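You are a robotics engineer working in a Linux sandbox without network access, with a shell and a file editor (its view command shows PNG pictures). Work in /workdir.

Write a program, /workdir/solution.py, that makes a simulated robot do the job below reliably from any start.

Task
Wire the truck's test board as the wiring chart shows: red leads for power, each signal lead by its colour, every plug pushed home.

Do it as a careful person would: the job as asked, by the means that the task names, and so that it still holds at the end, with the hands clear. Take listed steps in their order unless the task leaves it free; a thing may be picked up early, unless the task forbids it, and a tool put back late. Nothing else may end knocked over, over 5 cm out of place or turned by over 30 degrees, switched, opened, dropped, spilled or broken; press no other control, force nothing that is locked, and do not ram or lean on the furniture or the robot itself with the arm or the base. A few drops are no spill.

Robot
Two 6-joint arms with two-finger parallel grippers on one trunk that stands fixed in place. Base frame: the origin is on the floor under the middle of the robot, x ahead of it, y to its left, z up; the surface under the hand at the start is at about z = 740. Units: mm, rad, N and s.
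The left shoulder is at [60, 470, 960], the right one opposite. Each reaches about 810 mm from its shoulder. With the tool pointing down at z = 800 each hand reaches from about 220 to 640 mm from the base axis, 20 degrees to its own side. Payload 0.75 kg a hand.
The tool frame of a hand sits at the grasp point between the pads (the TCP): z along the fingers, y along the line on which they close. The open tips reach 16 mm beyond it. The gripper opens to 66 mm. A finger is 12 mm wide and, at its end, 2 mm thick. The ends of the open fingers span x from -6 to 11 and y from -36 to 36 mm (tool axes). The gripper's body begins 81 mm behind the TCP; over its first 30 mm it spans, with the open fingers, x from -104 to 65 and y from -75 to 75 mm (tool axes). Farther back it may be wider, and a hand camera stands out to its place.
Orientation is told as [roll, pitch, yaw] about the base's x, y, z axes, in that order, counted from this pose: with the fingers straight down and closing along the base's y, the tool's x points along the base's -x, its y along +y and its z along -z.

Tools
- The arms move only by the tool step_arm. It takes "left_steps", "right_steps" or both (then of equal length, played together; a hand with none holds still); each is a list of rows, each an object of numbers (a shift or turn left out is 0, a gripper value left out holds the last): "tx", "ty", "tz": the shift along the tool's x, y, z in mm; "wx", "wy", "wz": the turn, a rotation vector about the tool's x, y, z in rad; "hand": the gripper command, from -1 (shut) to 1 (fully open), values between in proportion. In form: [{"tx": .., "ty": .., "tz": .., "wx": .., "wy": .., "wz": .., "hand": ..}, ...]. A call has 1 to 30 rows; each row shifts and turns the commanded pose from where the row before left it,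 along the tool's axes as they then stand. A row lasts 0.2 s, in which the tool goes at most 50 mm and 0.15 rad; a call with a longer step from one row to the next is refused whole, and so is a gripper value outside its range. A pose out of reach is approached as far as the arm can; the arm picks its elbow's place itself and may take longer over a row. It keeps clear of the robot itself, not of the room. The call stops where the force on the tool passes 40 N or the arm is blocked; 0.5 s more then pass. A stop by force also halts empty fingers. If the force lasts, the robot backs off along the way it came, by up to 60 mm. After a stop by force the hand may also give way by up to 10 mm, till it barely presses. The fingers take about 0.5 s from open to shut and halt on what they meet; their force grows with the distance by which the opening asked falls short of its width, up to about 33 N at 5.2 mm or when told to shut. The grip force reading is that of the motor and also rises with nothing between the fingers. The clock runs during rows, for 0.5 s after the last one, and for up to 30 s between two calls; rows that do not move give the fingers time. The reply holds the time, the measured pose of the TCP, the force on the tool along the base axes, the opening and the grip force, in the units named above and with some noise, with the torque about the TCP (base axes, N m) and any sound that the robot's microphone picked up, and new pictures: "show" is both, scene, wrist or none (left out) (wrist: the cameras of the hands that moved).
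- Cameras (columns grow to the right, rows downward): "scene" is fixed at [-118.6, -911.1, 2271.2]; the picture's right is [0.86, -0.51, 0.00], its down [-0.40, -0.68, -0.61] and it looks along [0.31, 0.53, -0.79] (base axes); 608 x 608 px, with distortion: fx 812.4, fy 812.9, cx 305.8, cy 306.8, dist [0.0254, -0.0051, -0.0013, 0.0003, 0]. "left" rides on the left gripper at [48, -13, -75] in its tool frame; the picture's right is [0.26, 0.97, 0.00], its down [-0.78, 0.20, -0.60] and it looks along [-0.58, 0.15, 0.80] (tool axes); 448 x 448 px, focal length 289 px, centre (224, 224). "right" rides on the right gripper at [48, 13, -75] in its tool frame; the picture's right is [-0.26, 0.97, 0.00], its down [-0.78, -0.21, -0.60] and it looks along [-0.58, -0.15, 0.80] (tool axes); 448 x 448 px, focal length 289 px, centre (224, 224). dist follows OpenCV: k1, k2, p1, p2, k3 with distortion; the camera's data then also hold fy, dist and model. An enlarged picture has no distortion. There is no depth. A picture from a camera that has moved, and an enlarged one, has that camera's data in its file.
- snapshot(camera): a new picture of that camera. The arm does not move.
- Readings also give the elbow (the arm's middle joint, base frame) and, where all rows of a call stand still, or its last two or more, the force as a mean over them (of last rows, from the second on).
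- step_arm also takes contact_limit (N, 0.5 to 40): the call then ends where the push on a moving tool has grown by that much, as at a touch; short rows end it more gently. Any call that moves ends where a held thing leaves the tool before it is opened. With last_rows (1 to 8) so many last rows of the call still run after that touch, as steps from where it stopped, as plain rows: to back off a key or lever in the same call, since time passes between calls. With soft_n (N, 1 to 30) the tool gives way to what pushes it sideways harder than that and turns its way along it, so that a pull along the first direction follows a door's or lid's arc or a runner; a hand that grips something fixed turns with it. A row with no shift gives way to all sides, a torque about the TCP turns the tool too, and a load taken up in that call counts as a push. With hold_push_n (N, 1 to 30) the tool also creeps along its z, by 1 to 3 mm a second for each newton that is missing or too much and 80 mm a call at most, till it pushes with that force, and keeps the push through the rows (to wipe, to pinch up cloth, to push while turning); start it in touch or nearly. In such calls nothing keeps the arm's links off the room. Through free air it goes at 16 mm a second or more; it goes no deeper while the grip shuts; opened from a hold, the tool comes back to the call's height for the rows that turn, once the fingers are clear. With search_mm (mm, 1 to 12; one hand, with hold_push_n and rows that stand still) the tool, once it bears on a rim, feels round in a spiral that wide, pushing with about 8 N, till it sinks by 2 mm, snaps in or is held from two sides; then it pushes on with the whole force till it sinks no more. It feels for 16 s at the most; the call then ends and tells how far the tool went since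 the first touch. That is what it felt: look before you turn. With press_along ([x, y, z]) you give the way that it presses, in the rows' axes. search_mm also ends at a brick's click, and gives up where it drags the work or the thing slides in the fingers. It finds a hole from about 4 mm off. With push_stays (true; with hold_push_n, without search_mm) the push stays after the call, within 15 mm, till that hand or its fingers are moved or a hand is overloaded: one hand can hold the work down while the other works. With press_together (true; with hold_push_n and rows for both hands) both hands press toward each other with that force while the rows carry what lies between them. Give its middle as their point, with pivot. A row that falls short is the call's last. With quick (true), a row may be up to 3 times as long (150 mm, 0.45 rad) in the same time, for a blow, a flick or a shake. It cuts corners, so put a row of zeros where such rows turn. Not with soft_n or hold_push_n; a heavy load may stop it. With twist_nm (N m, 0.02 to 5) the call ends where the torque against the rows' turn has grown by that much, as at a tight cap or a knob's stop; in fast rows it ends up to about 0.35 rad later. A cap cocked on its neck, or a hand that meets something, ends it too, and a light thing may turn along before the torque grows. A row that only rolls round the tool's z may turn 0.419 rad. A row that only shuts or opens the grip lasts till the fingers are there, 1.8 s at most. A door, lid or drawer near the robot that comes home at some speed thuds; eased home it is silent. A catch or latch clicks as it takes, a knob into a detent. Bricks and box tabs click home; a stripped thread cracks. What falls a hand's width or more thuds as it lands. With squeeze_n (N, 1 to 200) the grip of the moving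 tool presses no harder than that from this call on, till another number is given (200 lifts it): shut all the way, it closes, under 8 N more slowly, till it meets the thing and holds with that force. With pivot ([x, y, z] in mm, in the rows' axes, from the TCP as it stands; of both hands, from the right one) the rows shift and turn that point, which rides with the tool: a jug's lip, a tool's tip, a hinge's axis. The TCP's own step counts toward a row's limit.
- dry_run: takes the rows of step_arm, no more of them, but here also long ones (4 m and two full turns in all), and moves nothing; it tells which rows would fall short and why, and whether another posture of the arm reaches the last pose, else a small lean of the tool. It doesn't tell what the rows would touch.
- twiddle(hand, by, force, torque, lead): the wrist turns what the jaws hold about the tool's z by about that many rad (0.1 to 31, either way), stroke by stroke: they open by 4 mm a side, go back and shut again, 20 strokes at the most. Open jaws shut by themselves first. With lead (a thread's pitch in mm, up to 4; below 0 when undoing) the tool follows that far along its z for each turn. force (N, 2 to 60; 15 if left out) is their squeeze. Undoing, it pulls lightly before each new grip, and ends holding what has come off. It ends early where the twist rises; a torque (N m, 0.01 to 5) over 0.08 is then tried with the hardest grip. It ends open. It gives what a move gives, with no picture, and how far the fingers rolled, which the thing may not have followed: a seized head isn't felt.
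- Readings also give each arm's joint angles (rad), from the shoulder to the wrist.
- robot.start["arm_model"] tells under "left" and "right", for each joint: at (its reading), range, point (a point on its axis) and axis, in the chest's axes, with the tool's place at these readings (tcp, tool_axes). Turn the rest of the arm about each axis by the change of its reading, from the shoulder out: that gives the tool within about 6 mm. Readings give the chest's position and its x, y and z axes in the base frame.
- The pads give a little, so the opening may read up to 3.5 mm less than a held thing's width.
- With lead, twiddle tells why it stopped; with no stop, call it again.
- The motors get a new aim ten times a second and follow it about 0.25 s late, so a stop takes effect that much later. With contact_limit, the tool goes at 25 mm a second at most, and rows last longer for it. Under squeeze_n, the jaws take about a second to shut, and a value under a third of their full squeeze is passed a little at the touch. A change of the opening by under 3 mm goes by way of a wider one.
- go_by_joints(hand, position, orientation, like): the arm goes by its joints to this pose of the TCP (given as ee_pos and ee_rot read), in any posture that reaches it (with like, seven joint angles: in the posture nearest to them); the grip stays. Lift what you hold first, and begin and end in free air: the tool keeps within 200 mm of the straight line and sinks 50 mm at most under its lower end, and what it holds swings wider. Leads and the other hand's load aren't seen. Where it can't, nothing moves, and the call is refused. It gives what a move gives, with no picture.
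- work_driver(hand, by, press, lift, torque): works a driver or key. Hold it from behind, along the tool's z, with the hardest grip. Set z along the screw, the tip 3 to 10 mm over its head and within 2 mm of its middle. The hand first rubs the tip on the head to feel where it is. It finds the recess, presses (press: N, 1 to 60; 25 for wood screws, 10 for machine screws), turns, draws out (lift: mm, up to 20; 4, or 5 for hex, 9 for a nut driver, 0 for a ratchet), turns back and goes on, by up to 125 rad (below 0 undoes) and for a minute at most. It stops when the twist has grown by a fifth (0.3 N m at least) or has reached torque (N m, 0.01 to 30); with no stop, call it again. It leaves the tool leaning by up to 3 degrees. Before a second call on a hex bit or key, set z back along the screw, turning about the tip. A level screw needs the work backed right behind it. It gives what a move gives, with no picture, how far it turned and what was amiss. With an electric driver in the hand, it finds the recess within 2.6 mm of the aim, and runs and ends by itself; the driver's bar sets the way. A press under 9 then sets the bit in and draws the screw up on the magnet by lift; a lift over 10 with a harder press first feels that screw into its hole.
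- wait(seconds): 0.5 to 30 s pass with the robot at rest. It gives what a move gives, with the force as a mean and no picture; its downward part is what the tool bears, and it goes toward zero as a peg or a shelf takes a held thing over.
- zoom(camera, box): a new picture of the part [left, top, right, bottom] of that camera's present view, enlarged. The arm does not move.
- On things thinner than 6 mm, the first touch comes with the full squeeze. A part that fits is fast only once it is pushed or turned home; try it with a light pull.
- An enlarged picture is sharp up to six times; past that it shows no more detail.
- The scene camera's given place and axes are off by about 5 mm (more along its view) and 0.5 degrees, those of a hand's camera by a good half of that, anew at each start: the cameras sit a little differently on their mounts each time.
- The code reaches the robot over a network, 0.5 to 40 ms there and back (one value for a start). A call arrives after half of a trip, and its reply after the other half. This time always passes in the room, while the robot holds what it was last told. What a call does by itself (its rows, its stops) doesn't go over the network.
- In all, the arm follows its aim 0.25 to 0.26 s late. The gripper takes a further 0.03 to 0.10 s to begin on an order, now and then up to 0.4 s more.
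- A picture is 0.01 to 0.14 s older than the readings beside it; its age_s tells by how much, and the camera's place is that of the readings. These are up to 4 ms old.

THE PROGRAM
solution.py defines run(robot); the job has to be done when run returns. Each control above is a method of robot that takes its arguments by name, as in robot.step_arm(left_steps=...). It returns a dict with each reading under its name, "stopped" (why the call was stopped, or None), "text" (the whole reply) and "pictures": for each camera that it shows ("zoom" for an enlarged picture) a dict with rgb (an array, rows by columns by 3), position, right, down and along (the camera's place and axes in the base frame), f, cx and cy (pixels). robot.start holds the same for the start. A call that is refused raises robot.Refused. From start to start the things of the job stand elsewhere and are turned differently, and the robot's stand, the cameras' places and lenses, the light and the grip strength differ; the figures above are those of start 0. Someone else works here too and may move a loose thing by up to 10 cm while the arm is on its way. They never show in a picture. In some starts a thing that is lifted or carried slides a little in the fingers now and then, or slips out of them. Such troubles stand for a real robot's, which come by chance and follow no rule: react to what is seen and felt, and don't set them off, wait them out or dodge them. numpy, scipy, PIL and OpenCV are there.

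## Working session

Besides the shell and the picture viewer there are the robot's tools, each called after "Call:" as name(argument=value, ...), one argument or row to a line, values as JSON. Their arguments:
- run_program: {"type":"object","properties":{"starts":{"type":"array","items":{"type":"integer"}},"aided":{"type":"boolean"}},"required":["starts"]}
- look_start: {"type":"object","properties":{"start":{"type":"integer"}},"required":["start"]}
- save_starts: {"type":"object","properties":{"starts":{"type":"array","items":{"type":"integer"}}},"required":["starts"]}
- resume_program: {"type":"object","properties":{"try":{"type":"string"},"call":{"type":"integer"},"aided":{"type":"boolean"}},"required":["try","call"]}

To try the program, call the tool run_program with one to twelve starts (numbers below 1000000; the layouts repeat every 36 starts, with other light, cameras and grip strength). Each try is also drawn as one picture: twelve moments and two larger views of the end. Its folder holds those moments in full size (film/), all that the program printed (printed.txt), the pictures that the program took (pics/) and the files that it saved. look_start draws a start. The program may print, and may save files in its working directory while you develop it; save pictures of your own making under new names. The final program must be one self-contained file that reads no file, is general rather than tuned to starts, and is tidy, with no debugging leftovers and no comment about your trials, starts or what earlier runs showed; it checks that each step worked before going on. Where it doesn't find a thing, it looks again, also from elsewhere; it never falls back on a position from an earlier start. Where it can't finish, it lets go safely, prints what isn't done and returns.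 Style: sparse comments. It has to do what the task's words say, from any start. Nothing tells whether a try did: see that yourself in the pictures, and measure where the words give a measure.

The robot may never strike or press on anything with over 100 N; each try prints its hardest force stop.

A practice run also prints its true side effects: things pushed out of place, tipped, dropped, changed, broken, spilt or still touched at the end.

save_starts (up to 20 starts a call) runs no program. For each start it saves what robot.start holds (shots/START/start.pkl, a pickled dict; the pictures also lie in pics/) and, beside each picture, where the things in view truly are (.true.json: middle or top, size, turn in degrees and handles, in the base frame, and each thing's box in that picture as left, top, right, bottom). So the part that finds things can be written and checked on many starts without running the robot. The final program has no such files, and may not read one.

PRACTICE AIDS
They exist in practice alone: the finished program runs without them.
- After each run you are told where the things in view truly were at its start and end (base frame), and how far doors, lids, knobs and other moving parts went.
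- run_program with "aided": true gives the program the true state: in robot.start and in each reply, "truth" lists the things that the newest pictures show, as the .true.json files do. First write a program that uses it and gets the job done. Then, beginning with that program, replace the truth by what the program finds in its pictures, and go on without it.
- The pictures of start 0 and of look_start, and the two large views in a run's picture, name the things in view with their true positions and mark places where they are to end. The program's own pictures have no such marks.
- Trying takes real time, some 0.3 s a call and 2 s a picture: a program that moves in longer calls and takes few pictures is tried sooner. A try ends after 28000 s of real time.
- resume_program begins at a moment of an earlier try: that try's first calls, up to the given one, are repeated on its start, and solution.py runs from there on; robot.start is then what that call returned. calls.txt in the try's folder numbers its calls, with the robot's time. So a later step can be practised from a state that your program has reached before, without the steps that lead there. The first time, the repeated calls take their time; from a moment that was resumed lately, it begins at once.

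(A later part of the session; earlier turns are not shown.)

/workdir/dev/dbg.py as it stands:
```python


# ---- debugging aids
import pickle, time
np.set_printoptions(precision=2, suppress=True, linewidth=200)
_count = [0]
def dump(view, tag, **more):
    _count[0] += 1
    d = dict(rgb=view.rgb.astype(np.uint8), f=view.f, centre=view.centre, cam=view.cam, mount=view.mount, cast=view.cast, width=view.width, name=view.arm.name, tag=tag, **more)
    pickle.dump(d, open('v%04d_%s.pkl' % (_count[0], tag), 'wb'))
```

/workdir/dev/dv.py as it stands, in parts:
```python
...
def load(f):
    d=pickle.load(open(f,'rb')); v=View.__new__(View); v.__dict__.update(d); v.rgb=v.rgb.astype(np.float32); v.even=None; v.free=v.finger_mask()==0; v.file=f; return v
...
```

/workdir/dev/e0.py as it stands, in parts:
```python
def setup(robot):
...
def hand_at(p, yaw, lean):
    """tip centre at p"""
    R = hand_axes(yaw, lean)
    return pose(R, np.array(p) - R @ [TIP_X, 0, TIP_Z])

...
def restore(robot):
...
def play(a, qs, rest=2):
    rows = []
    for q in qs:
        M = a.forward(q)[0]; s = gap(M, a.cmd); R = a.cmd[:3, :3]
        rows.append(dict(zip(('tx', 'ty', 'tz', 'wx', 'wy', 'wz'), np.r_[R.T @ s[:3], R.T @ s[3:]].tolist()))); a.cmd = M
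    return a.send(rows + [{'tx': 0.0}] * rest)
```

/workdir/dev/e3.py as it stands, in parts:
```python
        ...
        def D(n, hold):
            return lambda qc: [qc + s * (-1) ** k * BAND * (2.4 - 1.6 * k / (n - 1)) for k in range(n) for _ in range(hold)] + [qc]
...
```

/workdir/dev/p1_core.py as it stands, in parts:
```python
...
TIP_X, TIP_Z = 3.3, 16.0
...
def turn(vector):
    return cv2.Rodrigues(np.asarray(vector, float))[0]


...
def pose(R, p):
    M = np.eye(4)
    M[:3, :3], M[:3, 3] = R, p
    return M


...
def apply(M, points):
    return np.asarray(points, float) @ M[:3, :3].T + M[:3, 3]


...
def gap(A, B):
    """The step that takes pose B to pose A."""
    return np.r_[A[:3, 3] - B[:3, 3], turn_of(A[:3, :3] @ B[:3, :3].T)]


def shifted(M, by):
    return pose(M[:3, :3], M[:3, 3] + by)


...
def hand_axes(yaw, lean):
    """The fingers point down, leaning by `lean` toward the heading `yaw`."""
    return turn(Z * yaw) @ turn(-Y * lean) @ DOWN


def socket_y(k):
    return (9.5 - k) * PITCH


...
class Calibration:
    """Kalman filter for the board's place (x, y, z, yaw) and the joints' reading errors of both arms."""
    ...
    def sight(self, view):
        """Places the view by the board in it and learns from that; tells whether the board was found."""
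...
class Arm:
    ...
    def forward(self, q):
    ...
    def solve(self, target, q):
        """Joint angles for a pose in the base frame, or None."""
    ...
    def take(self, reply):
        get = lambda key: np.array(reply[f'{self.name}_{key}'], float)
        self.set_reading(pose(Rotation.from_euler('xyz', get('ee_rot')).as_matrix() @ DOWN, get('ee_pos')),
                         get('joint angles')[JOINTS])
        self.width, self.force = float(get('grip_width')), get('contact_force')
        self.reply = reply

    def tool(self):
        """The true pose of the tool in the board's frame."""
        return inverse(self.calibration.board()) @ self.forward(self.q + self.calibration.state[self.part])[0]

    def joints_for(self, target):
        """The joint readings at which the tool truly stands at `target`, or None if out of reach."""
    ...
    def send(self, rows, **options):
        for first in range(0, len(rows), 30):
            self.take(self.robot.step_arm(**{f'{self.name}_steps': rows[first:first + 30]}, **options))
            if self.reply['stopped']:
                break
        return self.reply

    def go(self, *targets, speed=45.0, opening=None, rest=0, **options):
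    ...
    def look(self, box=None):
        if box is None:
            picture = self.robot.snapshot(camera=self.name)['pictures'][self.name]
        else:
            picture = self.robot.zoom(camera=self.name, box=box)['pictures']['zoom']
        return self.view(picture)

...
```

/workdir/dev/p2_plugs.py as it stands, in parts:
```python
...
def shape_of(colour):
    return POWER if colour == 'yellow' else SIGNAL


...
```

Call:
resume_program(
  try="007_start0",
  call=62,
)

```text
start 0: the program ran to its end; ended at 112 s after 57 calls; force stops 0; side effects: power lead a is still touched; blue signal lead b is still touched; picture: runs/012_start0/film.png
truly, at the start (base frame, mm): red power lead middle [377.0, 409.0, 743.0]; power plug middle [472.0, 414.0, 744.0], turned -100.0 degrees; power plug middle [465.0, 373.0, 744.0], turned -100.0 degrees; red power lead middle [420.0, 231.0, 747.0]; power plug middle [511.0, 257.0, 744.0], turned -91.0 degrees; power plug middle [511.0, 215.0, 744.0], turned -91.0 degrees; red power lead middle [360.0, 258.0, 743.0]; power plug middle [447.0, 218.0, 744.0], turned -127.0 degrees; power plug middle [421.0, 185.0, 744.0], turned -127.0 degrees; red power lead middle [393.0, 137.0, 743.0]; power plug middle [487.0, 153.0, 744.0], turned -93.0 degrees; power plug middle [485.0, 111.0, 744.0], turned -93.0 degrees; red power lead middle [385.0, 54.0, 743.0]; power plug middle [479.0, 66.0, 744.0], turned -95.0 degrees; power plug middle [475.0, 25.0, 744.0], turned -95.0 degrees; black signal lead middle [413.0, -182.0, 742.0]
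truly, at the end (base frame, mm): red power lead middle [377.0, 409.0, 743.0]; red power lead middle [420.0, 231.0, 747.0]; power plug middle [511.0, 215.0, 744.0], turned -91.0 degrees; red power lead middle [360.0, 258.0, 743.0]; power plug middle [447.0, 218.0, 744.0], turned -127.0 degrees; power plug middle [421.0, 185.0, 744.0], turned -127.0 degrees; red power lead middle [417.0, 131.0, 749.0]; power plug middle [512.0, 141.0, 768.0], turned -91.0 degrees; power plug middle [506.0, 102.0, 744.0], turned -95.0 degrees; red power lead middle [385.0, 54.0, 743.0]; power plug middle [479.0, 66.0, 744.0], turned -95.0 degrees; power plug middle [475.0, 25.0, 744.0], turned -95.0 degrees; black signal lead middle [413.0, -182.0, 742.0]; black signal plug middle [509.0, -151.0, 745.0], turned -107.0 degrees; black signal plug middle [497.0, -191.0, 745.0], turned -107.0 degrees; purple signal lead middle [344.0, -390.0, 742.0]
0.56] [-4.48, -2.94, 0.59] None
push 12 [ 8.33 -0.05 -0.83] [-5.38, -3.05, 2.28] None
push 14 [ 9.92  0.34 -0.65] [-9.08, -4.78, 4.7] None
push 16 [10.39  0.32 -1.2 ] [-11.41, -6.24, 5.88] None
push 18 [12.35  0.25 -1.55] [-11.25, -5.97, 6.19] None
push 20 [13.72  0.29 -1.37] [-11.6, -5.94, 5.74] snap
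 held home 0.89 [ 4.15  0.01 14.59] [ 0.48 -0.62 -0.13] w 10.4
pull 17 [13.82  0.23 -1.38] [-10.28, -4.99, 5.29] None
pull 13 [13.89  0.06 -1.37] [-4.65, -1.13, 2.91] None
pull 9 [13.83 -0.15 -1.21] [1.08, 1.22, 4.0] None
pull 5 [13.89 -0.2  -1.19] [9.55, 4.18, -0.25] None
pull 1 [ 9.2  -0.78 -0.94] [10.03, 5.44, -1.59] None
pull -3 [ 3.27 -1.03 -2.01] [3.79, 1.54, 1.92] pop
pull -7 [-4.72 -0.54 -6.32] [1.97, 1.66, -1.5] None
 held out 0.89 [ 3.64  0.02 15.18] [ 0.75 -2.06 -2.12] w 10.4
pre [-5.8  -1.78  8.04]
pre [-3.61 -0.47  0.36]
pre [-4.44  0.57 -0.9 ]
try [ 0.47 -1.22 -0.26] [-12.6  10.2   7.7] None
try [ 0.24 -1.17 -0.06] [-8.7  4.6  4.4] None
try [ 0.41 -0.51 -0.44] [-8.2  5.1  2.9] None
try [ 0.91 -0.11 -0.42] [-10.2   5.8   5.1] None
try [ 0.88 -0.16  0.13] [-9.3  5.5  6.3] None
try [ 0.52 -0.55  0.09] [-8.6  5.5  4.1] None
try [0.77 0.31 0.61] [-6.3  3.6  1.4] None
try [1.25 0.08 0.57] [-7.   4.5  2.8] None
try [ 0.66 -0.43  0.95] [-8.3  5.2  3.4] None
try [0.97 0.01 0.96] [-6.3  3.1  3.5] None
push 8 [ 1.72 -0.07  0.56] [-9.56, 6.23, 6.2] None
push 10 [ 2.2  -0.1   0.53] [-11.29, 6.84, 6.53] None
push 12 [ 3.29 -0.32  0.49] [-13.88, 8.59, 8.85] None
push 14 [ 5.49 -0.25  0.66] [-14.64, 9.12, 9.48] None
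push 16 [ 7.89 -0.33  0.46] [-14.42, 9.15, 9.09] snap
 held home 0.83 [ 4.19  0.31 14.4 ] [-1.33  7.07  0.1 ] w 14.8
pull 13 [ 7.89 -0.27  0.46] [-11.98, 6.35, 9.37] None
pull 9 [ 7.86 -0.33  0.45] [-6.66, 2.98, 10.27] None
pull 5 [ 7.63 -0.15  0.73] [1.29, -2.05, 5.67] None
pull 1 [7.27 0.07 0.77] [7.29, -5.49, 2.58] None
pull -3 [5.98 0.97 0.81] [12.67, -8.86, -0.62] None
pull -7 [-5.68  3.65 -3.25] [4.36, -3.55, -0.41] pop
 held out 0.91 [ 3.94  0.09 13.52] [-0.4   0.93  1.38] w 14.8
['stopped', 'text', 'clock', 'left_ee_pos', 'left_ee_rot', 'left_contact_force', 'left_mean force', 'left_wrist_torque', 'left_grip_width', 'left_grip_force', 'left_joint angles', 'left_elbow', 'right_ee_pos', 'right_ee_rot', 'right_contact_force', 'right_mean force', 'right_wrist_torque', 'right_grip_width', 'right_grip_force', 'right_joint angles', 'right_elbow', "left joints allow a turn about the tool's z of", 'chest position', 'chest axes', 'heard', 'pictures']
```

```bash
cd /workdir && cat runs/012_start0/printed.txt | tr -s ' ' | head -30
```

```text
pre [-7.28 -2.6 -1.09]
pre [-4.59 -0.87 0.81]
pre [-6.25 -0.21 0.76]
try [ 3.63 0.03 -0.77] [-2.9 -3. 0.5] None
push 8 [ 5.23 0.14 -0.73] [-4.7, -3.14, 1.14] None
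push 10 [ 6.88 0.25 -0.56] [-4.48, -2.94, 0.59] None
push 12 [ 8.33 -0.05 -0.83] [-5.38, -3.05, 2.28] None
push 14 [ 9.92 0.34 -0.65] [-9.08, -4.78, 4.7] None
push 16 [10.39 0.32 -1.2 ] [-11.41, -6.24, 5.88] None
push 18 [12.35 0.25 -1.55] [-11.25, -5.97, 6.19] None
push 20 [13.72 0.29 -1.37] [-11.6, -5.94, 5.74] snap
 held home 0.89 [ 4.15 0.01 14.59] [ 0.48 -0.62 -0.13] w 10.4
pull 17 [13.82 0.23 -1.38] [-10.28, -4.99, 5.29] None
pull 13 [13.89 0.06 -1.37] [-4.65, -1.13, 2.91] None
pull 9 [13.83 -0.15 -1.21] [1.08, 1.22, 4.0] None
pull 5 [13.89 -0.2 -1.19] [9.55, 4.18, -0.25] None
pull 1 [ 9.2 -0.78 -0.94] [10.03, 5.44, -1.59] None
pull -3 [ 3.27 -1.03 -2.01] [3.79, 1.54, 1.92] pop
pull -7 [-4.72 -0.54 -6.32] [1.97, 1.66, -1.5] None
 held out 0.89 [ 3.64 0.02 15.18] [ 0.75 -2.06 -2.12] w 10.4
pre [-5.8 -1.78 8.04]
pre [-3.61 -0.47 0.36]
pre [-4.44 0.57 -0.9 ]
try [ 0.47 -1.22 -0.26] [-12.6 10.2 7.7] None
try [ 0.24 -1.17 -0.06] [-8.7 4.6 4.4] None
try [ 0.41 -0.51 -0.44] [-8.2 5.1 2.9] None
try [ 0.91 -0.11 -0.42] [-10.2 5.8 5.1] None
try [ 0.88 -0.16 0.13] [-9.3 5.5 6.3] None
try [ 0.52 -0.55 0.09] [-8.6 5.5 4.1] None
try [0.77 0.31 0.61] [-6.3 3.6 1.4] None
```

```bash
cd /workdir && cat >> dev/dbg.py <<'E'

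class Rec:
    def __init__(self, robot):
        self.robot, self.start, self.Refused, self.log, self.t0, self.wait_time = robot, robot.start, robot.Refused, [], time.time(), 0
    def __getattr__(self, name):
        def call(**kw):
            t = time.time(); r = getattr(self.robot, name)(**kw); self.wait_time += time.time() - t
            self.log.append((name, kw, {k: v for k, v in r.items() if k not in ('pictures', 'text')}, time.time() - t))
            return r
        return call
    def save(self):
        pickle.dump(({k: v for k, v in self.start.items() if k != 'pictures'}, self.log), open('log.pkl', 'wb'))
        print('real %.0f s, in calls %.0f s, %d calls' % (time.time() - self.t0, self.wait_time, len(self.log)))
E
cat > dev/e5.py <<'E'

def run(robot):
    robot = Rec(robot); print(time.ctime())
    c, arms = setup(robot); rng = np.random.default_rng(0); S = []
    for h, a in arms.items():
        n = 0
        while n < 14:
            T = hand_at([rng.uniform(-110, -50), a.side * rng.uniform(30, 400), rng.uniform(10, 50)], rng.uniform(-.4, .4), rng.uniform(.35, .8))
            if a.joints_for(T) is None: continue
            n += 1
            a.go(T, rest=3); v = a.look(); pred = v.cam.copy(); ok = c.sight(v)
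            S.append((h, a.q.copy(), ok, v.share, pred, v.cam, c.state.copy(), a.mount))
            a.go(shifted(a.tool(), rng.normal(size=3) * 8), rest=3)
        a.go(hand_at([-200, a.side * 300, 180], 0, .2))
    pickle.dump(S, open('sights.pkl', 'wb')); robot.save()
E
cat dev/p1_core.py dev/p2_plugs.py dev/dbg.py dev/e0.py dev/e5.py > solution.py
```

```text
(no output)
```

Call:
run_program(
  starts=[1,3,4],
)

```text
start 1: the program ran to its end; ended at 97 s after 92 calls; force stops 0; side effects: none; picture: runs/013_start1/film.png
truly, at the start (base frame, mm): red power lead middle [393.0, 367.0, 743.0]; power plug middle [484.0, 397.0, 744.0], turned -85.0 degrees; power plug middle [487.0, 355.0, 744.0], turned -85.0 degrees; red power lead middle [382.0, 223.0, 743.0]; power plug middle [464.0, 259.0, 744.0], turned -68.0 degrees; power plug middle [480.0, 220.0, 744.0], turned -68.0 degrees; red power lead middle [289.0, 147.0, 743.0]; power plug middle [381.0, 170.0, 745.0], turned -89.0 degrees; power plug middle [383.0, 128.0, 744.0], turned -89.0 degrees; red power lead middle [397.0, 163.0, 743.0]; power plug middle [492.0, 163.0, 744.0], turned -103.0 degrees; power plug middle [483.0, 122.0, 744.0], turned -103.0 degrees; red power lead middle [328.0, -71.0, 743.0]; power plug middle [396.0, -4.0, 745.0], turned -58.0 degrees; power plug middle [418.0, -40.0, 745.0], turned -58.0 degrees; black signal lead middle [425.0, -189.0, 742.0]
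truly, at the end (base frame, mm): red power lead middle [393.0, 367.0, 743.0]; power plug middle [484.0, 397.0, 744.0], turned -85.0 degrees; power plug middle [487.0, 355.0, 744.0], turned -85.0 degrees; red power lead middle [382.0, 223.0, 743.0]; power plug middle [464.0, 259.0, 744.0], turned -68.0 degrees; power plug middle [480.0, 220.0, 744.0], turned -68.0 degrees; power plug middle [381.0, 170.0, 745.0], turned -89.0 degrees; red power lead middle [397.0, 163.0, 743.0]; power plug middle [492.0, 163.0, 744.0], turned -103.0 degrees; power plug middle [483.0, 122.0, 744.0], turned -103.0 degrees; red power lead middle [328.0, -71.0, 743.0]; power plug middle [418.0, -40.0, 745.0], turned -58.0 degrees; black signal lead middle [425.0, -189.0, 742.0]; black signal plug middle [491.0, -116.0, 745.0], turned -55.0 degrees; black signal plug middle [515.0, -150.0, 745.0], turned -55.0 degrees; purple signal lead middle [370.0, -430.0, 744.0]
Wed Dec 23 08:46:55 2026
left [ 48.06 -11.9  -74.24] 0.7666666666666667 True True [534.15 -57.76 771.63  -0.02] [1.02 1.02 0.96]
right [ 49.4   13.71 -75.05] 0.9 True True [535.14 -63.37 770.41  -0.02] [1.15 0.99 0.86]
real 91 s, in calls 86 s, 92 calls

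start 3: the program ran to its end; ended at 96 s after 92 calls; force stops 0; side effects: none; picture: runs/013_start3/film.png
truly, at the start (base frame, mm): red power lead middle [277.0, 383.0, 743.0]; power plug middle [372.0, 375.0, 744.0], turned -108.0 degrees; power plug middle [359.0, 335.0, 744.0], turned -108.0 degrees; red power lead middle [411.0, 299.0, 743.0]; power plug middle [485.0, 360.0, 744.0], turned -63.0 degrees; power plug middle [503.0, 322.0, 744.0], turned -63.0 degrees; red power lead middle [419.0, 248.0, 743.0]; power plug middle [513.0, 276.0, 744.0], turned -110.0 degrees; power plug middle [498.0, 237.0, 744.0], turned -110.0 degrees; red power lead middle [377.0, 152.0, 743.0]; power plug middle [470.0, 134.0, 744.0], turned -114.0 degrees; power plug middle [453.0, 95.0, 744.0], turned -114.0 degrees; red power lead middle [338.0, 54.0, 743.0]; power plug middle [433.0, 48.0, 744.0], turned -107.0 degrees; power plug middle [421.0, 7.0, 745.0], turned -107.0 degrees; black signal lead middle [290.0, -194.0, 742.0]
truly, at the end (base frame, mm): red power lead middle [277.0, 383.0, 743.0]; power plug middle [372.0, 375.0, 744.0], turned -108.0 degrees; power plug middle [359.0, 335.0, 744.0], turned -108.0 degrees; red power lead middle [411.0, 299.0, 743.0]; power plug middle [485.0, 360.0, 744.0], turned -63.0 degrees; power plug middle [503.0, 322.0, 744.0], turned -63.0 degrees; red power lead middle [419.0, 248.0, 743.0]; power plug middle [513.0, 276.0, 744.0], turned -110.0 degrees; power plug middle [498.0, 237.0, 744.0], turned -110.0 degrees; red power lead middle [377.0, 152.0, 743.0]; power plug middle [470.0, 134.0, 744.0], turned -114.0 degrees; power plug middle [453.0, 95.0, 744.0], turned -114.0 degrees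; red power lead middle [338.0, 54.0, 743.0]; power plug middle [433.0, 48.0, 744.0], turned -107.0 degrees; power plug middle [421.0, 7.0, 745.0], turned -107.0 degrees; black signal lead middle [290.0, -194.0, 742.0]
Wed Dec 23 08:46:55 2026
left [ 53.57 -10.98 -73.83] 0.9 True True [540.65  -4.44 772.08   0.02] [1.07 1.02 0.9 ]
right [ 46.73  11.59 -73.83] 0.8166666666666667 True True [540.79  -6.47 772.42   0.02] [1.08 1.03 0.89]
real 94 s, in calls 88 s, 92 calls

start 4: the program ran to its end; ended at 96 s after 92 calls; force stops 0; side effects: none; picture: runs/013_start4/film.png
truly, at the start (base frame, mm): red power lead middle [412.0, 449.0, 743.0]; power plug middle [507.0, 460.0, 744.0], turned -96.0 degrees; power plug middle [502.0, 418.0, 744.0], turned -96.0 degrees; red power lead middle [386.0, 339.0, 743.0]; power plug middle [478.0, 365.0, 744.0], turned -87.0 degrees; power plug middle [480.0, 323.0, 744.0], turned -87.0 degrees; red power lead middle [288.0, 202.0, 743.0]; power plug middle [380.0, 224.0, 744.0], turned -89.0 degrees; power plug middle [381.0, 182.0, 744.0], turned -89.0 degrees; red power lead middle [410.0, 111.0, 743.0]; power plug middle [502.0, 137.0, 744.0], turned -87.0 degrees; power plug middle [504.0, 95.0, 744.0], turned -87.0 degrees; red power lead middle [405.0, -4.0, 743.0]; power plug middle [486.0, 20.0, 744.0], turned -66.0 degrees; power plug middle [503.0, -18.0, 744.0], turned -66.0 degrees; black signal lead middle [401.0, -102.0, 742.0]
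truly, at the end (base frame, mm): red power lead middle [412.0, 449.0, 743.0]; power plug middle [507.0, 460.0, 744.0], turned -96.0 degrees; power plug middle [502.0, 418.0, 744.0], turned -96.0 degrees; red power lead middle [386.0, 339.0, 743.0]; power plug middle [478.0, 365.0, 744.0], turned -87.0 degrees; power plug middle [480.0, 323.0, 744.0], turned -87.0 degrees; red power lead middle [288.0, 202.0, 743.0]; power plug middle [380.0, 224.0, 744.0], turned -89.0 degrees; power plug middle [381.0, 182.0, 744.0], turned -89.0 degrees; red power lead middle [410.0, 111.0, 743.0]; power plug middle [502.0, 137.0, 744.0], turned -87.0 degrees; power plug middle [504.0, 95.0, 744.0], turned -87.0 degrees; red power lead middle [405.0, -4.0, 743.0]; power plug middle [486.0, 20.0, 744.0], turned -66.0 degrees; power plug middle [503.0, -18.0, 744.0], turned -66.0 degrees; black signal lead middle [401.0, -102.0, 742.0]
Wed Dec 23 08:46:55 2026
left [ 46.11 -11.78 -69.26] 0.7166666666666667 True True [531.53  -9.5  773.74   0.  ] [1.08 1.01 0.91]
right [ 49.86  14.24 -75.08] 0.85 True True [530.76  -8.08 774.58   0.  ] [0.98 1.03 0.98]
real 94 s, in calls 89 s, 92 calls
```

```bash
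cd /workdir; ls runs
```

```text
003_start0
004_start0
005_start0
006_start0
007_start0
008_start0
009_start0
010_start0
011_start0
012_start0
013_start1
013_start3
013_start4
```

```bash
cd /workdir && cat > dev/m5.py <<'E'
from dv import *
class Rb: pass
for run in ('013_start1','013_start3','013_start4'):
    st,log=pickle.load(open(f'runs/{run}/log.pkl','rb')); r=Rb(); r.start=st
    for h in ('left','right'):
        a=Arm(r,h,Calibration()); cmd=a.reading.copy(); D=[]; qc=a.q.copy()
        for name,kw,rep,t in log:
            if name!='step_arm' or h+'_steps' not in kw: continue
            q0=a.q.copy()
            for row in kw[h+'_steps']:
                g=lambda k:row.get(k,0.); cmd=cmd@pose(turn([g('wx'),g('wy'),g('wz')]),[g('tx'),g('ty'),g('tz')])
            a.take(rep); qc=a.solve(cmd,a.q)
            if any('reach' in k for k in rep) or rep['stopped']: print('short',[k for k in rep if 'reach' in k]); break
            if h+'_mean force' not in rep: continue
            J=a.forward(a.q)[1]; tau=-(J[:3].T@rep[h+'_mean force']/1000+J[3:].T@rep[h+'_wrist_torque'])
            D.append((a.q.copy(),qc-a.q,tau,a.q-q0))
        q,lag,tau,dq=map(np.array,zip(*D)); print(run,h,len(q))
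        for j in range(6):
            A=np.c_[tau[:,j],np.ones(len(q))]; x=np.linalg.lstsq(A,lag[:,j],rcond=None)[0]
            mv=np.abs(dq[:,j])>.03; B=np.c_[np.sign(dq[mv,j]),np.ones(mv.sum())]; y=np.linalg.lstsq(B,lag[mv,j],rcond=None)[0]
            print('  j%d compl %.1f mrad/Nm off %.1f res %.1f | band %.1f off %.1f res %.1f | tau sd %.2f'%(j,x[0]*1e3,x[1]*1e3,(A@x-lag[:,j]).std()*1e3,y[0]*1e3,y[1]*1e3,(B@y-lag[mv,j]).std()*1e3,tau[:,j].std()))
E
python3 dev/m5.py
```

```text
short ['left hand out of reach, approached as far as the arm can']
013_start1 left 2
  j0 compl -5.3 mrad/Nm off -0.3 res 0.0 | band -0.2 off 0.2 res 0.0 | tau sd 0.04
  j1 compl 37.6 mrad/Nm off -13.2 res 0.0 | band 3.9 off 3.9 res 0.0 | tau sd 0.42
  j2 compl 6.8 mrad/Nm off 4.6 res 0.0 | band 3.9 off 3.9 res 0.0 | tau sd 0.14
  j3 compl -648.2 mrad/Nm off 19.4 res 0.0 | band 9.5 off -9.5 res 0.0 | tau sd 0.01
  j4 compl 2.2 mrad/Nm off -0.0 res 0.0 | band -0.0 off 0.0 res 0.0 | tau sd 0.07
  j5 compl 201.6 mrad/Nm off 12.9 res 0.0 | band 7.6 off 7.6 res 0.0 | tau sd 0.03
short ['right hand out of reach, approached as far as the arm can']
013_start1 right 8
  j0 compl 6.6 mrad/Nm off 1.0 res 2.1 | band 1.0 off 0.3 res 2.3 | tau sd 0.18
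  j1 compl 40.4 mrad/Nm off 0.3 res 5.4 | band 11.5 off -3.3 res 1.2 | tau sd 0.23
  j2 compl 9.2 mrad/Nm off 2.6 res 2.3 | band 2.4 off 2.4 res 3.8 | tau sd 0.50
  j3 compl -2.0 mrad/Nm off -9.0 res 5.9 | band 3.7 off -11.3 res 3.3 | tau sd 0.09
  j4 compl 1.4 mrad/Nm off 0.8 res 2.9 | band 0.8 off 0.0 res 2.2 | tau sd 0.29
  j5 compl -136.2 mrad/Nm off 6.2 res 4.5 | band 4.0 off 5.7 res 5.9 | tau sd 0.03
short ['left hand out of reach, approached as far as the arm can']
013_start3 left 2
  j0 compl 20.9 mrad/Nm off -1.5 res 0.0 | band 1.7 off -1.7 res 0.0 | tau sd 0.06
  j1 compl 22.0 mrad/Nm off -2.2 res 0.0 | band 3.1 off 3.1 res 0.0 | tau sd 0.62
  j2 compl 1.3 mrad/Nm off 9.8 res 0.0 | band 5.2 off 5.2 res 0.0 | tau sd 0.09
  j3 compl -316.5 mrad/Nm off -1.4 res 0.0 | band 9.8 off -9.8 res 0.0 | tau sd 0.02
  j4 compl 11.1 mrad/Nm off -1.4 res 0.0 | band 0.9 off -0.9 res 0.0 | tau sd 0.05
  j5 compl 643.8 mrad/Nm off 3.3 res 0.0 | band 5.2 off 5.2 res 0.0 | tau sd 0.01
short ['right hand out of reach, approached as far as the arm can']
013_start3 right 10
  j0 compl -0.2 mrad/Nm off 2.0 res 2.3 | band 1.5 off 1.5 res 1.3 | tau sd 0.27
  j1 compl 53.4 mrad/Nm off 2.7 res 3.3 | band 11.5 off -0.3 res 0.8 | tau sd 0.18
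  j2 compl 15.0 mrad/Nm off -3.7 res 1.6 | band 9.4 off -6.4 res 7.3 | tau sd 0.59
  j3 compl -9.0 mrad/Nm off -9.0 res 20.5 | band 1.0 off -11.0 res 24.3 | tau sd 0.09
  j4 compl -3.1 mrad/Nm off 5.0 res 5.3 | band -1.7 off 1.7 res 5.9 | tau sd 0.40
  j5 compl -346.8 mrad/Nm off 6.7 res 17.1 | band -10.1 off 10.8 res 18.1 | tau sd 0.03
short ['left hand out of reach, approached as far as the arm can']
013_start4 left 2
  j0 compl 22.2 mrad/Nm off -2.9 res 0.0 | band 1.3 off -1.3 res 0.0 | tau sd 0.05
  j1 compl 28.1 mrad/Nm off 1.8 res 0.0 | band 5.9 off 5.9 res 0.0 | tau sd 0.48
  j2 compl -3.1 mrad/Nm off 8.6 res 0.0 | band 3.8 off 3.8 res 0.0 | tau sd 0.02
  j3 compl -473.0 mrad/Nm off -2.7 res 0.0 | band 10.0 off -10.0 res 0.0 | tau sd 0.01
  j4 compl -27.3 mrad/Nm off -1.8 res 0.0 | band 0.6 off -0.6 res 0.0 | tau sd 0.06
  j5 compl 368.5 mrad/Nm off 13.2 res 0.0 | band 7.6 off 7.6 res 0.0 | tau sd 0.01
short ['right hand out of reach, approached as far as the arm can']
013_start4 right 8
  j0 compl -3.3 mrad/Nm off 1.6 res 0.9 | band -0.4 off 1.6 res 1.2 | tau sd 0.21
  j1 compl 38.9 mrad/Nm off 2.4 res 4.4 | band 12.9 off -3.6 res 1.6 | tau sd 0.27
  j2 compl 12.0 mrad/Nm off 2.8 res 2.2 | band 5.0 off 1.9 res 1.3 | tau sd 0.46
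  j3 compl 27.5 mrad/Nm off -0.5 res 5.6 | band 5.6 off -1.9 res 5.6 | tau sd 0.09
  j4 compl 5.1 mrad/Nm off 0.4 res 3.1 | band -0.0 off -0.0 res 1.6 | tau sd 0.31
  j5 compl -105.5 mrad/Nm off 3.8 res 8.6 | band 4.3 off -0.1 res 7.5 | tau sd 0.02
```

```bash
cd /workdir && cat > dev/m6.py <<'E'
from dv import *
class Rb: pass
for run in ('013_start1',):
    st,log=pickle.load(open(f'runs/{run}/log.pkl','rb')); r=Rb(); r.start=st
    for h in ('left','right'):
        a=Arm(r,h,Calibration()); print(a.limits.T)
        for name,kw,rep,t in log:
            if name!='step_arm' or h+'_steps' not in kw: continue
            cmd=a.reading.copy(); qs=[a.q]
            for row in kw[h+'_steps']:
                g=lambda k:row.get(k,0.); cmd=cmd@pose(turn([g('wx'),g('wy'),g('wz')]),[g('tx'),g('ty'),g('tz')]); q=a.solve(cmd,qs[-1]); qs.append(qs[-1] if q is None else q)
            a.take(rep)
            for k in rep:
                if 'reach' in k: print(h,rep[k],len(qs)-1,'from',qs[0],'to',qs[-1],'at',a.q,'maxstep',np.abs(np.diff(qs,axis=0)).max(0),gap(cmd,a.reading))
E
python3 dev/m6.py
```

```text
[[-3.05 -1.82  0.03 -3.05 -1.83 -3.05]
 [ 3.05  1.22  3.11  3.05  2.2   3.05]]
left row 6 (row 6: joint 6 at its end (1 is at the shoulder); short by 35.0 mm and 0.0 rad) 9 from [ 0.87  0.65  1.72 -1.11  0.31  1.49] to [ 0.33  0.26  2.35 -3.35  0.2   3.3 ] at [ 0.44  0.29  2.29 -3.02  0.16  3.05] maxstep [0.12 0.08 0.14 0.46 0.06 0.37] [-0.72 37.43  0.98 -0.   -0.01  0.02]
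left row 2 (row 2: the arm can't take that pose from this posture; short by 6.0 mm and 0.035 rad) 5 from [ 0.61  0.24  2.36 -2.03  0.29  2.37] to [ 0.5   0.34  2.18 -0.61  0.11  0.75] at [ 0.52  0.31  2.21 -1.03  0.11  1.18] maxstep [0.06 0.06 0.1  1.12 0.13 1.22] [ 3.59  1.03 -7.64  0.01  0.04 -0.01]
[[-3.05 -1.82  0.03 -3.05 -1.83 -3.05]
 [ 3.05  1.22  3.11  3.05  2.2   3.05]]
right row 3 (row 3: the arm can't take that pose from this posture; short by 7.0 mm and 0.017 rad) 7 from [ 0.53  0.27  2.19 -1.04  0.43  1.63] to [ 0.03  0.29  2.34 -4.31  0.14  4.17] at [ 0.2   0.25  2.33 -1.92  0.05  2.04] maxstep [0.14 0.03 0.07 1.54 0.15 1.35] [  1.86 -35.92 -10.64   0.01  -0.     0.13]
right row 1 (row 1: the arm can't take that pose from this posture; short by 8.0 mm and 0.052 rad) 5 from [ 0.55  0.29  2.26 -2.28  0.19  2.47] to [ 0.41  0.39  2.05 -0.04  0.23  0.12] at [ 0.5   0.3   2.22 -1.74  0.1   1.89] maxstep [0.07 0.06 0.12 1.34 0.15 1.4 ] [ 20.96 -15.11 -20.65  -0.04   0.18   0.02]
right row 3 (row 3: joint 6 at its end (1 is at the shoulder); short by 31.0 mm and 0.035 rad) 8 from [ 0.49  0.3   2.19 -1.3   0.1   1.45] to [-0.04  0.21  2.42 -3.67  0.28  3.54] at [ 0.29  0.24  2.31 -3.02  0.1   3.08] maxstep [0.12 0.03 0.07 0.87 0.06 0.83] [   0.68 -105.31    4.43    0.01   -0.08   -0.1 ]
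```

```bash
cd /workdir && cat > dev/e4.py <<'E'

def run(robot):
    c, arms = restore(robot)
    for h, col, k in (('left', 'yellow', 6),):
        a = arms[h]; G = a.G; sh = shape_of(col)
        r = a.send([{'tx': 0.0}] * 5, hold_push_n=15, search_mm=6, press_along=(a.tool()[:3, :3].T @ X).tolist()); print(r.get('heard'))
        tip = lambda: apply(a.tool() @ G, [sh.tip, 0, 0]) - [0, socket_y(k), 0]
        a.cmd = a.reading; q0 = a.q.copy(); D = []
        T0 = a.reading
        def qat(d): return a.solve(shifted(T0, d), q0)
        for d in [(3,0,0),(6,0,0),(9,0,0),(4,5,0),(4,10,0),(4,0,0),(4,-6,0),(4,-12,0),(4,0,0),(4,0,5),(4,0,10),(4,0,0),(4,0,-5),(4,0,-10),(4,0,0),(7,7,7),(11,14,14),(2,0,0)]:
            qc = qat(np.array(d, float)); r = play(a, [qc], rest=4)
            J = a.forward(a.q)[1]; tau = -(J[:3].T @ r[h + '_mean force'] / 1000 + J[3:].T @ r[h + '_wrist_torque'])
            D.append((qc - a.q, tau)); print(d, tip(), r[h + '_mean force'], r[h + '_wrist_torque'], np.round((qc - a.q) * 1000), tau)
        lag, tau = map(np.array, zip(*D))
        for j in range(6):
            A = np.c_[tau[:, j], np.ones(len(lag))]; x = np.linalg.lstsq(A, lag[:, j], rcond=None)[0]; print(j, x * 1000, (A @ x - lag[:, j]).std() * 1000)
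E
cat dev/p1_core.py dev/p2_plugs.py dev/dbg.py dev/e0.py dev/e4.py > solution.py
```

```text
(no output)
```

Call:
resume_program(
  try="007_start0",
  call=62,
)

```text
start 0: the program ran to its end; ended at 81 s after 20 calls; force stops 0; side effects: power lead a is still touched; blue signal lead b is still touched; picture: runs/014_start0/film.png
truly, at the start (base frame, mm): red power lead middle [377.0, 409.0, 743.0]; power plug middle [472.0, 414.0, 744.0], turned -100.0 degrees; power plug middle [465.0, 373.0, 744.0], turned -100.0 degrees; red power lead middle [420.0, 231.0, 747.0]; power plug middle [511.0, 257.0, 744.0], turned -91.0 degrees; power plug middle [511.0, 215.0, 744.0], turned -91.0 degrees; red power lead middle [360.0, 258.0, 743.0]; power plug middle [447.0, 218.0, 744.0], turned -127.0 degrees; power plug middle [421.0, 185.0, 744.0], turned -127.0 degrees; red power lead middle [393.0, 137.0, 743.0]; power plug middle [487.0, 153.0, 744.0], turned -93.0 degrees; power plug middle [485.0, 111.0, 744.0], turned -93.0 degrees; red power lead middle [385.0, 54.0, 743.0]; power plug middle [479.0, 66.0, 744.0], turned -95.0 degrees; power plug middle [475.0, 25.0, 744.0], turned -95.0 degrees; black signal lead middle [413.0, -182.0, 742.0]
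truly, at the end (base frame, mm): red power lead middle [377.0, 409.0, 743.0]; red power lead middle [420.0, 231.0, 747.0]; power plug middle [511.0, 257.0, 744.0], turned -91.0 degrees; power plug middle [511.0, 215.0, 744.0], turned -91.0 degrees; red power lead middle [360.0, 258.0, 743.0]; power plug middle [447.0, 218.0, 744.0], turned -127.0 degrees; power plug middle [421.0, 185.0, 744.0], turned -127.0 degrees; red power lead middle [426.0, 133.0, 752.0]; power plug middle [524.0, 137.0, 773.0], turned -91.0 degrees; power plug middle [508.0, 102.0, 744.0], turned -94.0 degrees; red power lead middle [385.0, 54.0, 743.0]; power plug middle [479.0, 66.0, 744.0], turned -95.0 degrees; power plug middle [475.0, 25.0, 744.0], turned -95.0 degrees; black signal lead middle [413.0, -182.0, 742.0]; black signal plug middle [509.0, -151.0, 745.0], turned -107.0 degrees; black signal plug middle [497.0, -191.0, 745.0], turned -107.0 degrees
.] [-0.17 -0.57 -3.12 -0.42 -1.93 -0.06]
(9, 0, 0) [ 7.81 -0.52  0.12] [-13.87, 9.01, 5.52] [0.03, -0.08, 0.04] [-12.  13. -22.   0. -10. -12.] [-0.36  0.31 -3.83 -0.48 -2.72 -0.03]
(4, 5, 0) [ 7.69 -0.39  0.19] [-3.52, 1.04, 7.04] [0.07, 0.0, 0.08] [-12.  -1.   2.   0.  -6.  -4.] [-0.6   3.35  0.99  0.05 -0.33 -0.05]
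(4, 10, 0) [ 7.63 -0.36  0.3 ] [1.47, -3.99, 2.66] [-0.01, 0.03, 0.03] [-18.  -5.   9.   2.  -1.  -6.] [-1.33  2.14  2.1  -0.05  0.91 -0.03]
(4, 0, 0) [ 7.49 -0.34  0.38] [-3.93, 2.55, -1.71] [-0.08, -0.03, -0.02] [ -5.   9. -16.   2.   3.  -2.] [-0.13 -1.7  -2.05 -0.33 -0.81 -0.01]
(4, -6, 0) [ 7.61 -0.36  0.21] [-8.11, 7.33, 1.37] [0.01, -0.04, -0.03] [  4.  14. -24.  -4.  -4.   0.] [ 0.69 -1.11 -3.28 -0.19 -1.98  0.03]
(4, -12, 0) [ 7.64 -0.3  -0.13] [-16.68, 13.06, 7.89] [0.01, -0.01, 0.03] [ 11.  18. -30.  -6. -13.   5.] [ 0.58  0.78 -4.74 -0.4  -3.65 -0.03]
(4, 0, 0) [ 7.69 -0.21 -0.13] [-9.46, 6.08, 10.78] [0.12, 0.05, 0.17] [ -5.   0.   3.  -9. -20.  -2.] [-0.13  4.04 -0.58 -0.06 -1.77 -0.11]
(4, 0, 5) [ 7.49 -0.22  0.07] [-5.25, 3.13, 4.28] [0.06, -0.08, 0.08] [-5. -8. -0. -5. -9. -0.] [-0.2   1.39 -0.71 -0.07 -0.93 -0.05]
(4, 0, 10) [ 7.38 -0.23  0.25] [-0.89, -0.04, -0.78] [-0.03, -0.05, 0.02] [ -4. -17.  -1.  -2.  -1.  -4.] [-0.29 -0.5  -0.4  -0.14 -0.07 -0.03]
(4, 0, 0) [ 7.58 -0.23  0.05] [-5.78, 3.09, 4.58] [0.06, 0.08, 0.09] [ -4.   2.  -1. -12. -16.   4.] [-0.38  1.38 -0.86 -0.21 -1.06 -0.06]
(4, 0, -5) [ 7.7  -0.23 -0.01] [-11.42, 7.24, 7.71] [0.08, 0.07, 0.13] [ -4.  12.  -2. -14. -22.   5.] [-0.28  1.93 -2.28 -0.35 -2.23 -0.09]
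(4, 0, -10) [ 7.92 -0.31 -0.26] [-17.37, 10.93, 14.58] [0.2, 0.03, 0.19] [ -4.  21.  -2. -15. -30.   6.] [-0.47  4.56 -2.57 -0.3  -3.29 -0.1 ]
(4, 0, 0) [ 7.72 -0.27 -0.16] [-10.71, 6.33, 9.56] [0.05, -0.05, 0.07] [ -4.   3.  -4.  -5. -11.  -2.] [-0.53  3.28 -1.22 -0.17 -1.83 -0.05]
(7, 7, 7) [ 7.86 -0.16  0.22] [-3.02, -1.39, 2.8] [0.09, -0.02, 0.1] [-16. -16.   9.  -9.  -9.   0.] [-1.54  1.3   0.36 -0.28 -0.06 -0.06]
(11, 14, 14) [ 7.28 -0.24  0.4 ] [5.62, -9.12, -6.79] [-0.04, 0.06, -0.06] [-28. -27.   7. -12.   6.  11.] [-2.44 -2.08  1.37 -0.46  1.83  0.04]
(2, 0, 0) [ 7.31 -0.06  0.34] [0.63, -1.44, -4.87] [-0.01, 0.09, 0.02] [  1.   6.  -8. -13.   2.  12.] [-0.44 -2.57 -1.09 -0.34  0.06 -0.02]
0 [10.74 -1.55] 3.3609457822822635
1 [1.08 1.21] 12.211210472895477
2 [5.63 1.54] 5.143359640545195
3 [ 8.02 -3.38] 5.7553635376475585
4 [ 4.8  -2.51] 6.577893422396667
5 [16.01  0.34] 6.444282961176502
```

```bash
cd /workdir && cat runs/014_start0/printed.txt | tr -s ' ' | head -12
```

```text
snap
(3, 0, 0) [ 7.61 -0.38 0.32] [-4.71, 2.94, 0.26] [-0.07, -0.08, -0.02] [ -4. 6. -12. 3. 3. -8.] [-0.21 -0.7 -1.69 -0.25 -0.85 -0.01]
(6, 0, 0) [ 7.75 -0.38 0.19] [-9.7, 6.43, 2.4] [-0.02, -0.09, 0.05] [ -8. 8. -14. 1. -8. -9.] [-0.17 -0.57 -3.12 -0.42 -1.93 -0.06]
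(9, 0, 0) [ 7.81 -0.52 0.12] [-13.87, 9.01, 5.52] [0.03, -0.08, 0.04] [-12. 13. -22. 0. -10. -12.] [-0.36 0.31 -3.83 -0.48 -2.72 -0.03]
(4, 5, 0) [ 7.69 -0.39 0.19] [-3.52, 1.04, 7.04] [0.07, 0.0, 0.08] [-12. -1. 2. 0. -6. -4.] [-0.6 3.35 0.99 0.05 -0.33 -0.05]
(4, 10, 0) [ 7.63 -0.36 0.3 ] [1.47, -3.99, 2.66] [-0.01, 0.03, 0.03] [-18. -5. 9. 2. -1. -6.] [-1.33 2.14 2.1 -0.05 0.91 -0.03]
(4, 0, 0) [ 7.49 -0.34 0.38] [-3.93, 2.55, -1.71] [-0.08, -0.03, -0.02] [ -5. 9. -16. 2. 3. -2.] [-0.13 -1.7 -2.05 -0.33 -0.81 -0.01]
(4, -6, 0) [ 7.61 -0.36 0.21] [-8.11, 7.33, 1.37] [0.01, -0.04, -0.03] [ 4. 14. -24. -4. -4. 0.] [ 0.69 -1.11 -3.28 -0.19 -1.98 0.03]
(4, -12, 0) [ 7.64 -0.3 -0.13] [-16.68, 13.06, 7.89] [0.01, -0.01, 0.03] [ 11. 18. -30. -6. -13. 5.] [ 0.58 0.78 -4.74 -0.4 -3.65 -0.03]
(4, 0, 0) [ 7.69 -0.21 -0.13] [-9.46, 6.08, 10.78] [0.12, 0.05, 0.17] [ -5. 0. 3. -9. -20. -2.] [-0.13 4.04 -0.58 -0.06 -1.77 -0.11]
(4, 0, 5) [ 7.49 -0.22 0.07] [-5.25, 3.13, 4.28] [0.06, -0.08, 0.08] [-5. -8. -0. -5. -9. -0.] [-0.2 1.39 -0.71 -0.07 -0.93 -0.05]
(4, 0, 10) [ 7.38 -0.23 0.25] [-0.89, -0.04, -0.78] [-0.03, -0.05, 0.02] [ -4. -17. -1. -2. -1. -4.] [-0.29 -0.5 -0.4 -0.14 -0.07 -0.03]
```

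```bash
cd /workdir && cat > dev/m7.py <<'E'
from dv import *
class Rb: pass
r=Rb(); r.start=pickle.load(open('shots/0/start.pkl','rb')); c=Calibration(); c.state[0]=0; a=Arm(r,'left',c)
def hand_at(p,yaw,lean):
    R=hand_axes(yaw,lean); return pose(R,np.array(p)-R@[TIP_X,0,TIP_Z])
ys=range(520,-201,-60)
for z,xs in ((0,(470,500,530,560,590,610)),(-29,(300,350,400,450,500,550,590))):
  print('z',z,'    '+' '.join('%9d'%y for y in ys))
  for x in xs:
    row=[]
    for y in ys:
        ok=''
        for l in range(10,56,5):
            q=a.joints_for(hand_at([x,y,z],0,np.radians(l)))
            ok+='.' if q is None or q[1]>1.16 or q[2]<.5 else 'x' if q[4]<.3 else 'o' if q[4]<.45 else '#'
        row.append(ok[1:])
    print('%8d '%x,*row)
E
python3 dev/m7.py; cat > dev/m8.py <<'E'
from dv import *
V=pickle.load(open('out/vstart.pkl','rb'))
class Rb: pass
out=[]
for s in range(36):
    st=pickle.load(open(f'shots/{s}/start.pkl','rb')); v=max(zip(V[s],('left','right')),key=lambda t:t[0].share); p=st['pictures'][v[1]]
    out.append((s,)+tuple((np.array(p['position'])-v[0].cam[:3,3])[:2].round().astype(int).tolist()))
print(out)
E
python3 dev/m8.py
```

```text
z 0           520       460       400       340       280       220       160       100        40       -20       -80      -140      -200
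     470  oxxxxo... oxxxxxxxx ooxxxo#.. #oxxxo### ##oooo### ###ooo### ######### ######### ######### ..####### ......... ......... .........
     500  #oxxxxo.. #oxxxxxxx #oxxxxo#. #ooxxxo## ##ooooo## ###ooo### ######### ######### ######### ....##### ......... ......... .........
     530  #oxxxxo.. #oxxxxxxx #oxxxxo#. ##oxxxo## ##ooooo## ####oo### ######### ######### .######## ......... ......... ......... .........
     560  ##oxxxxo. ##oxxxxxx ##oxxxxo# ##oxxxoo# ###ooooo# ####ooo## ######### ######### ...###### ......... ......... ......... .........
     590  ##oxxxxo# ##oxxxxxx ##oxxxxo# ###oxxxo# ###ooooo# #####ooo# ######### .######## .....#### ......... ......... ......... .........
     610  ###oxxxo# ##oxxxxxx ###oxxxo# ###oxxxo# ####oooo# #####ooo# ######### ..####### ........# ......... ......... ......... .........
z -29           520       460       400       340       280       220       160       100        40       -20       -80      -140      -200
     300  xx....... xxxxxxxxx xxo...... xxoo..... xxoo##... ooo###### ######### ######### ######### ######### ######### ......... .........
     350  xxx...... xxxxxxxxx xxxo..... xxxo#.... oxxo###.. oooo##### ######### ######### ######### ######### ..#####.. ......... .........
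     400  xxxx..... xxxxxxxxx xxxxo.... xxxxo#... ooxoo###. #oooo#### ######### ######### ######### ######### ......... ......... .........
     450  oxxxo.... xxxxxxxxx oxxxo#... oxxxoo#.. #oxxoo### ##ooo#### ######### ######### ######### .######## ......... ......... .........
     500  oxxxxo... oxxxxxxxx oxxxxo#.. #oxxxo### #ooxxo### ##oooo### ######### ######### ######### ......##. ......... ......... .........
     550  #oxxxxo.. #oxxxxxxx #oxxxxo#. #ooxxxo## ##ooxoo## ###oooo## ######### ######### ...###### ......... ......... ......... .........
     590  ##oxxxxxx ##oxxxxxx ##oxxxxo# ##oxxxxo# ###ooxoo# ####ooo## ######### ..####### ......... ......... ......... ......... .........
[(0, 536, -1), (1, 534, -57), (2, 572, -58), (3, 529, -12), (4, 509, -3), (5, 602, 84), (6, 539, -10), (7, 539, -15), (8, 586, -56), (9, 524, -61), (10, 533, -11), (11, 535, -5), (12, 579, 101), (13, 588, -111), (14, 532, -3), (15, 519, 2), (16, 524, -12), (17, 534, -6), (18, 485, -67), (19, 533, -14), (20, 580, 42), (21, 530, -6), (22, 551, 87), (23, 571, 30), (24, 529, -6), (25, 497, -1), (26, 518, -8), (27, 541, -14), (28, 573, -47), (29, 527, -6), (30, 577, -52), (31, 532, -13), (32, 484, -10), (33, 491, 24), (34, 534, -63), (35, 490, -2)]
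```

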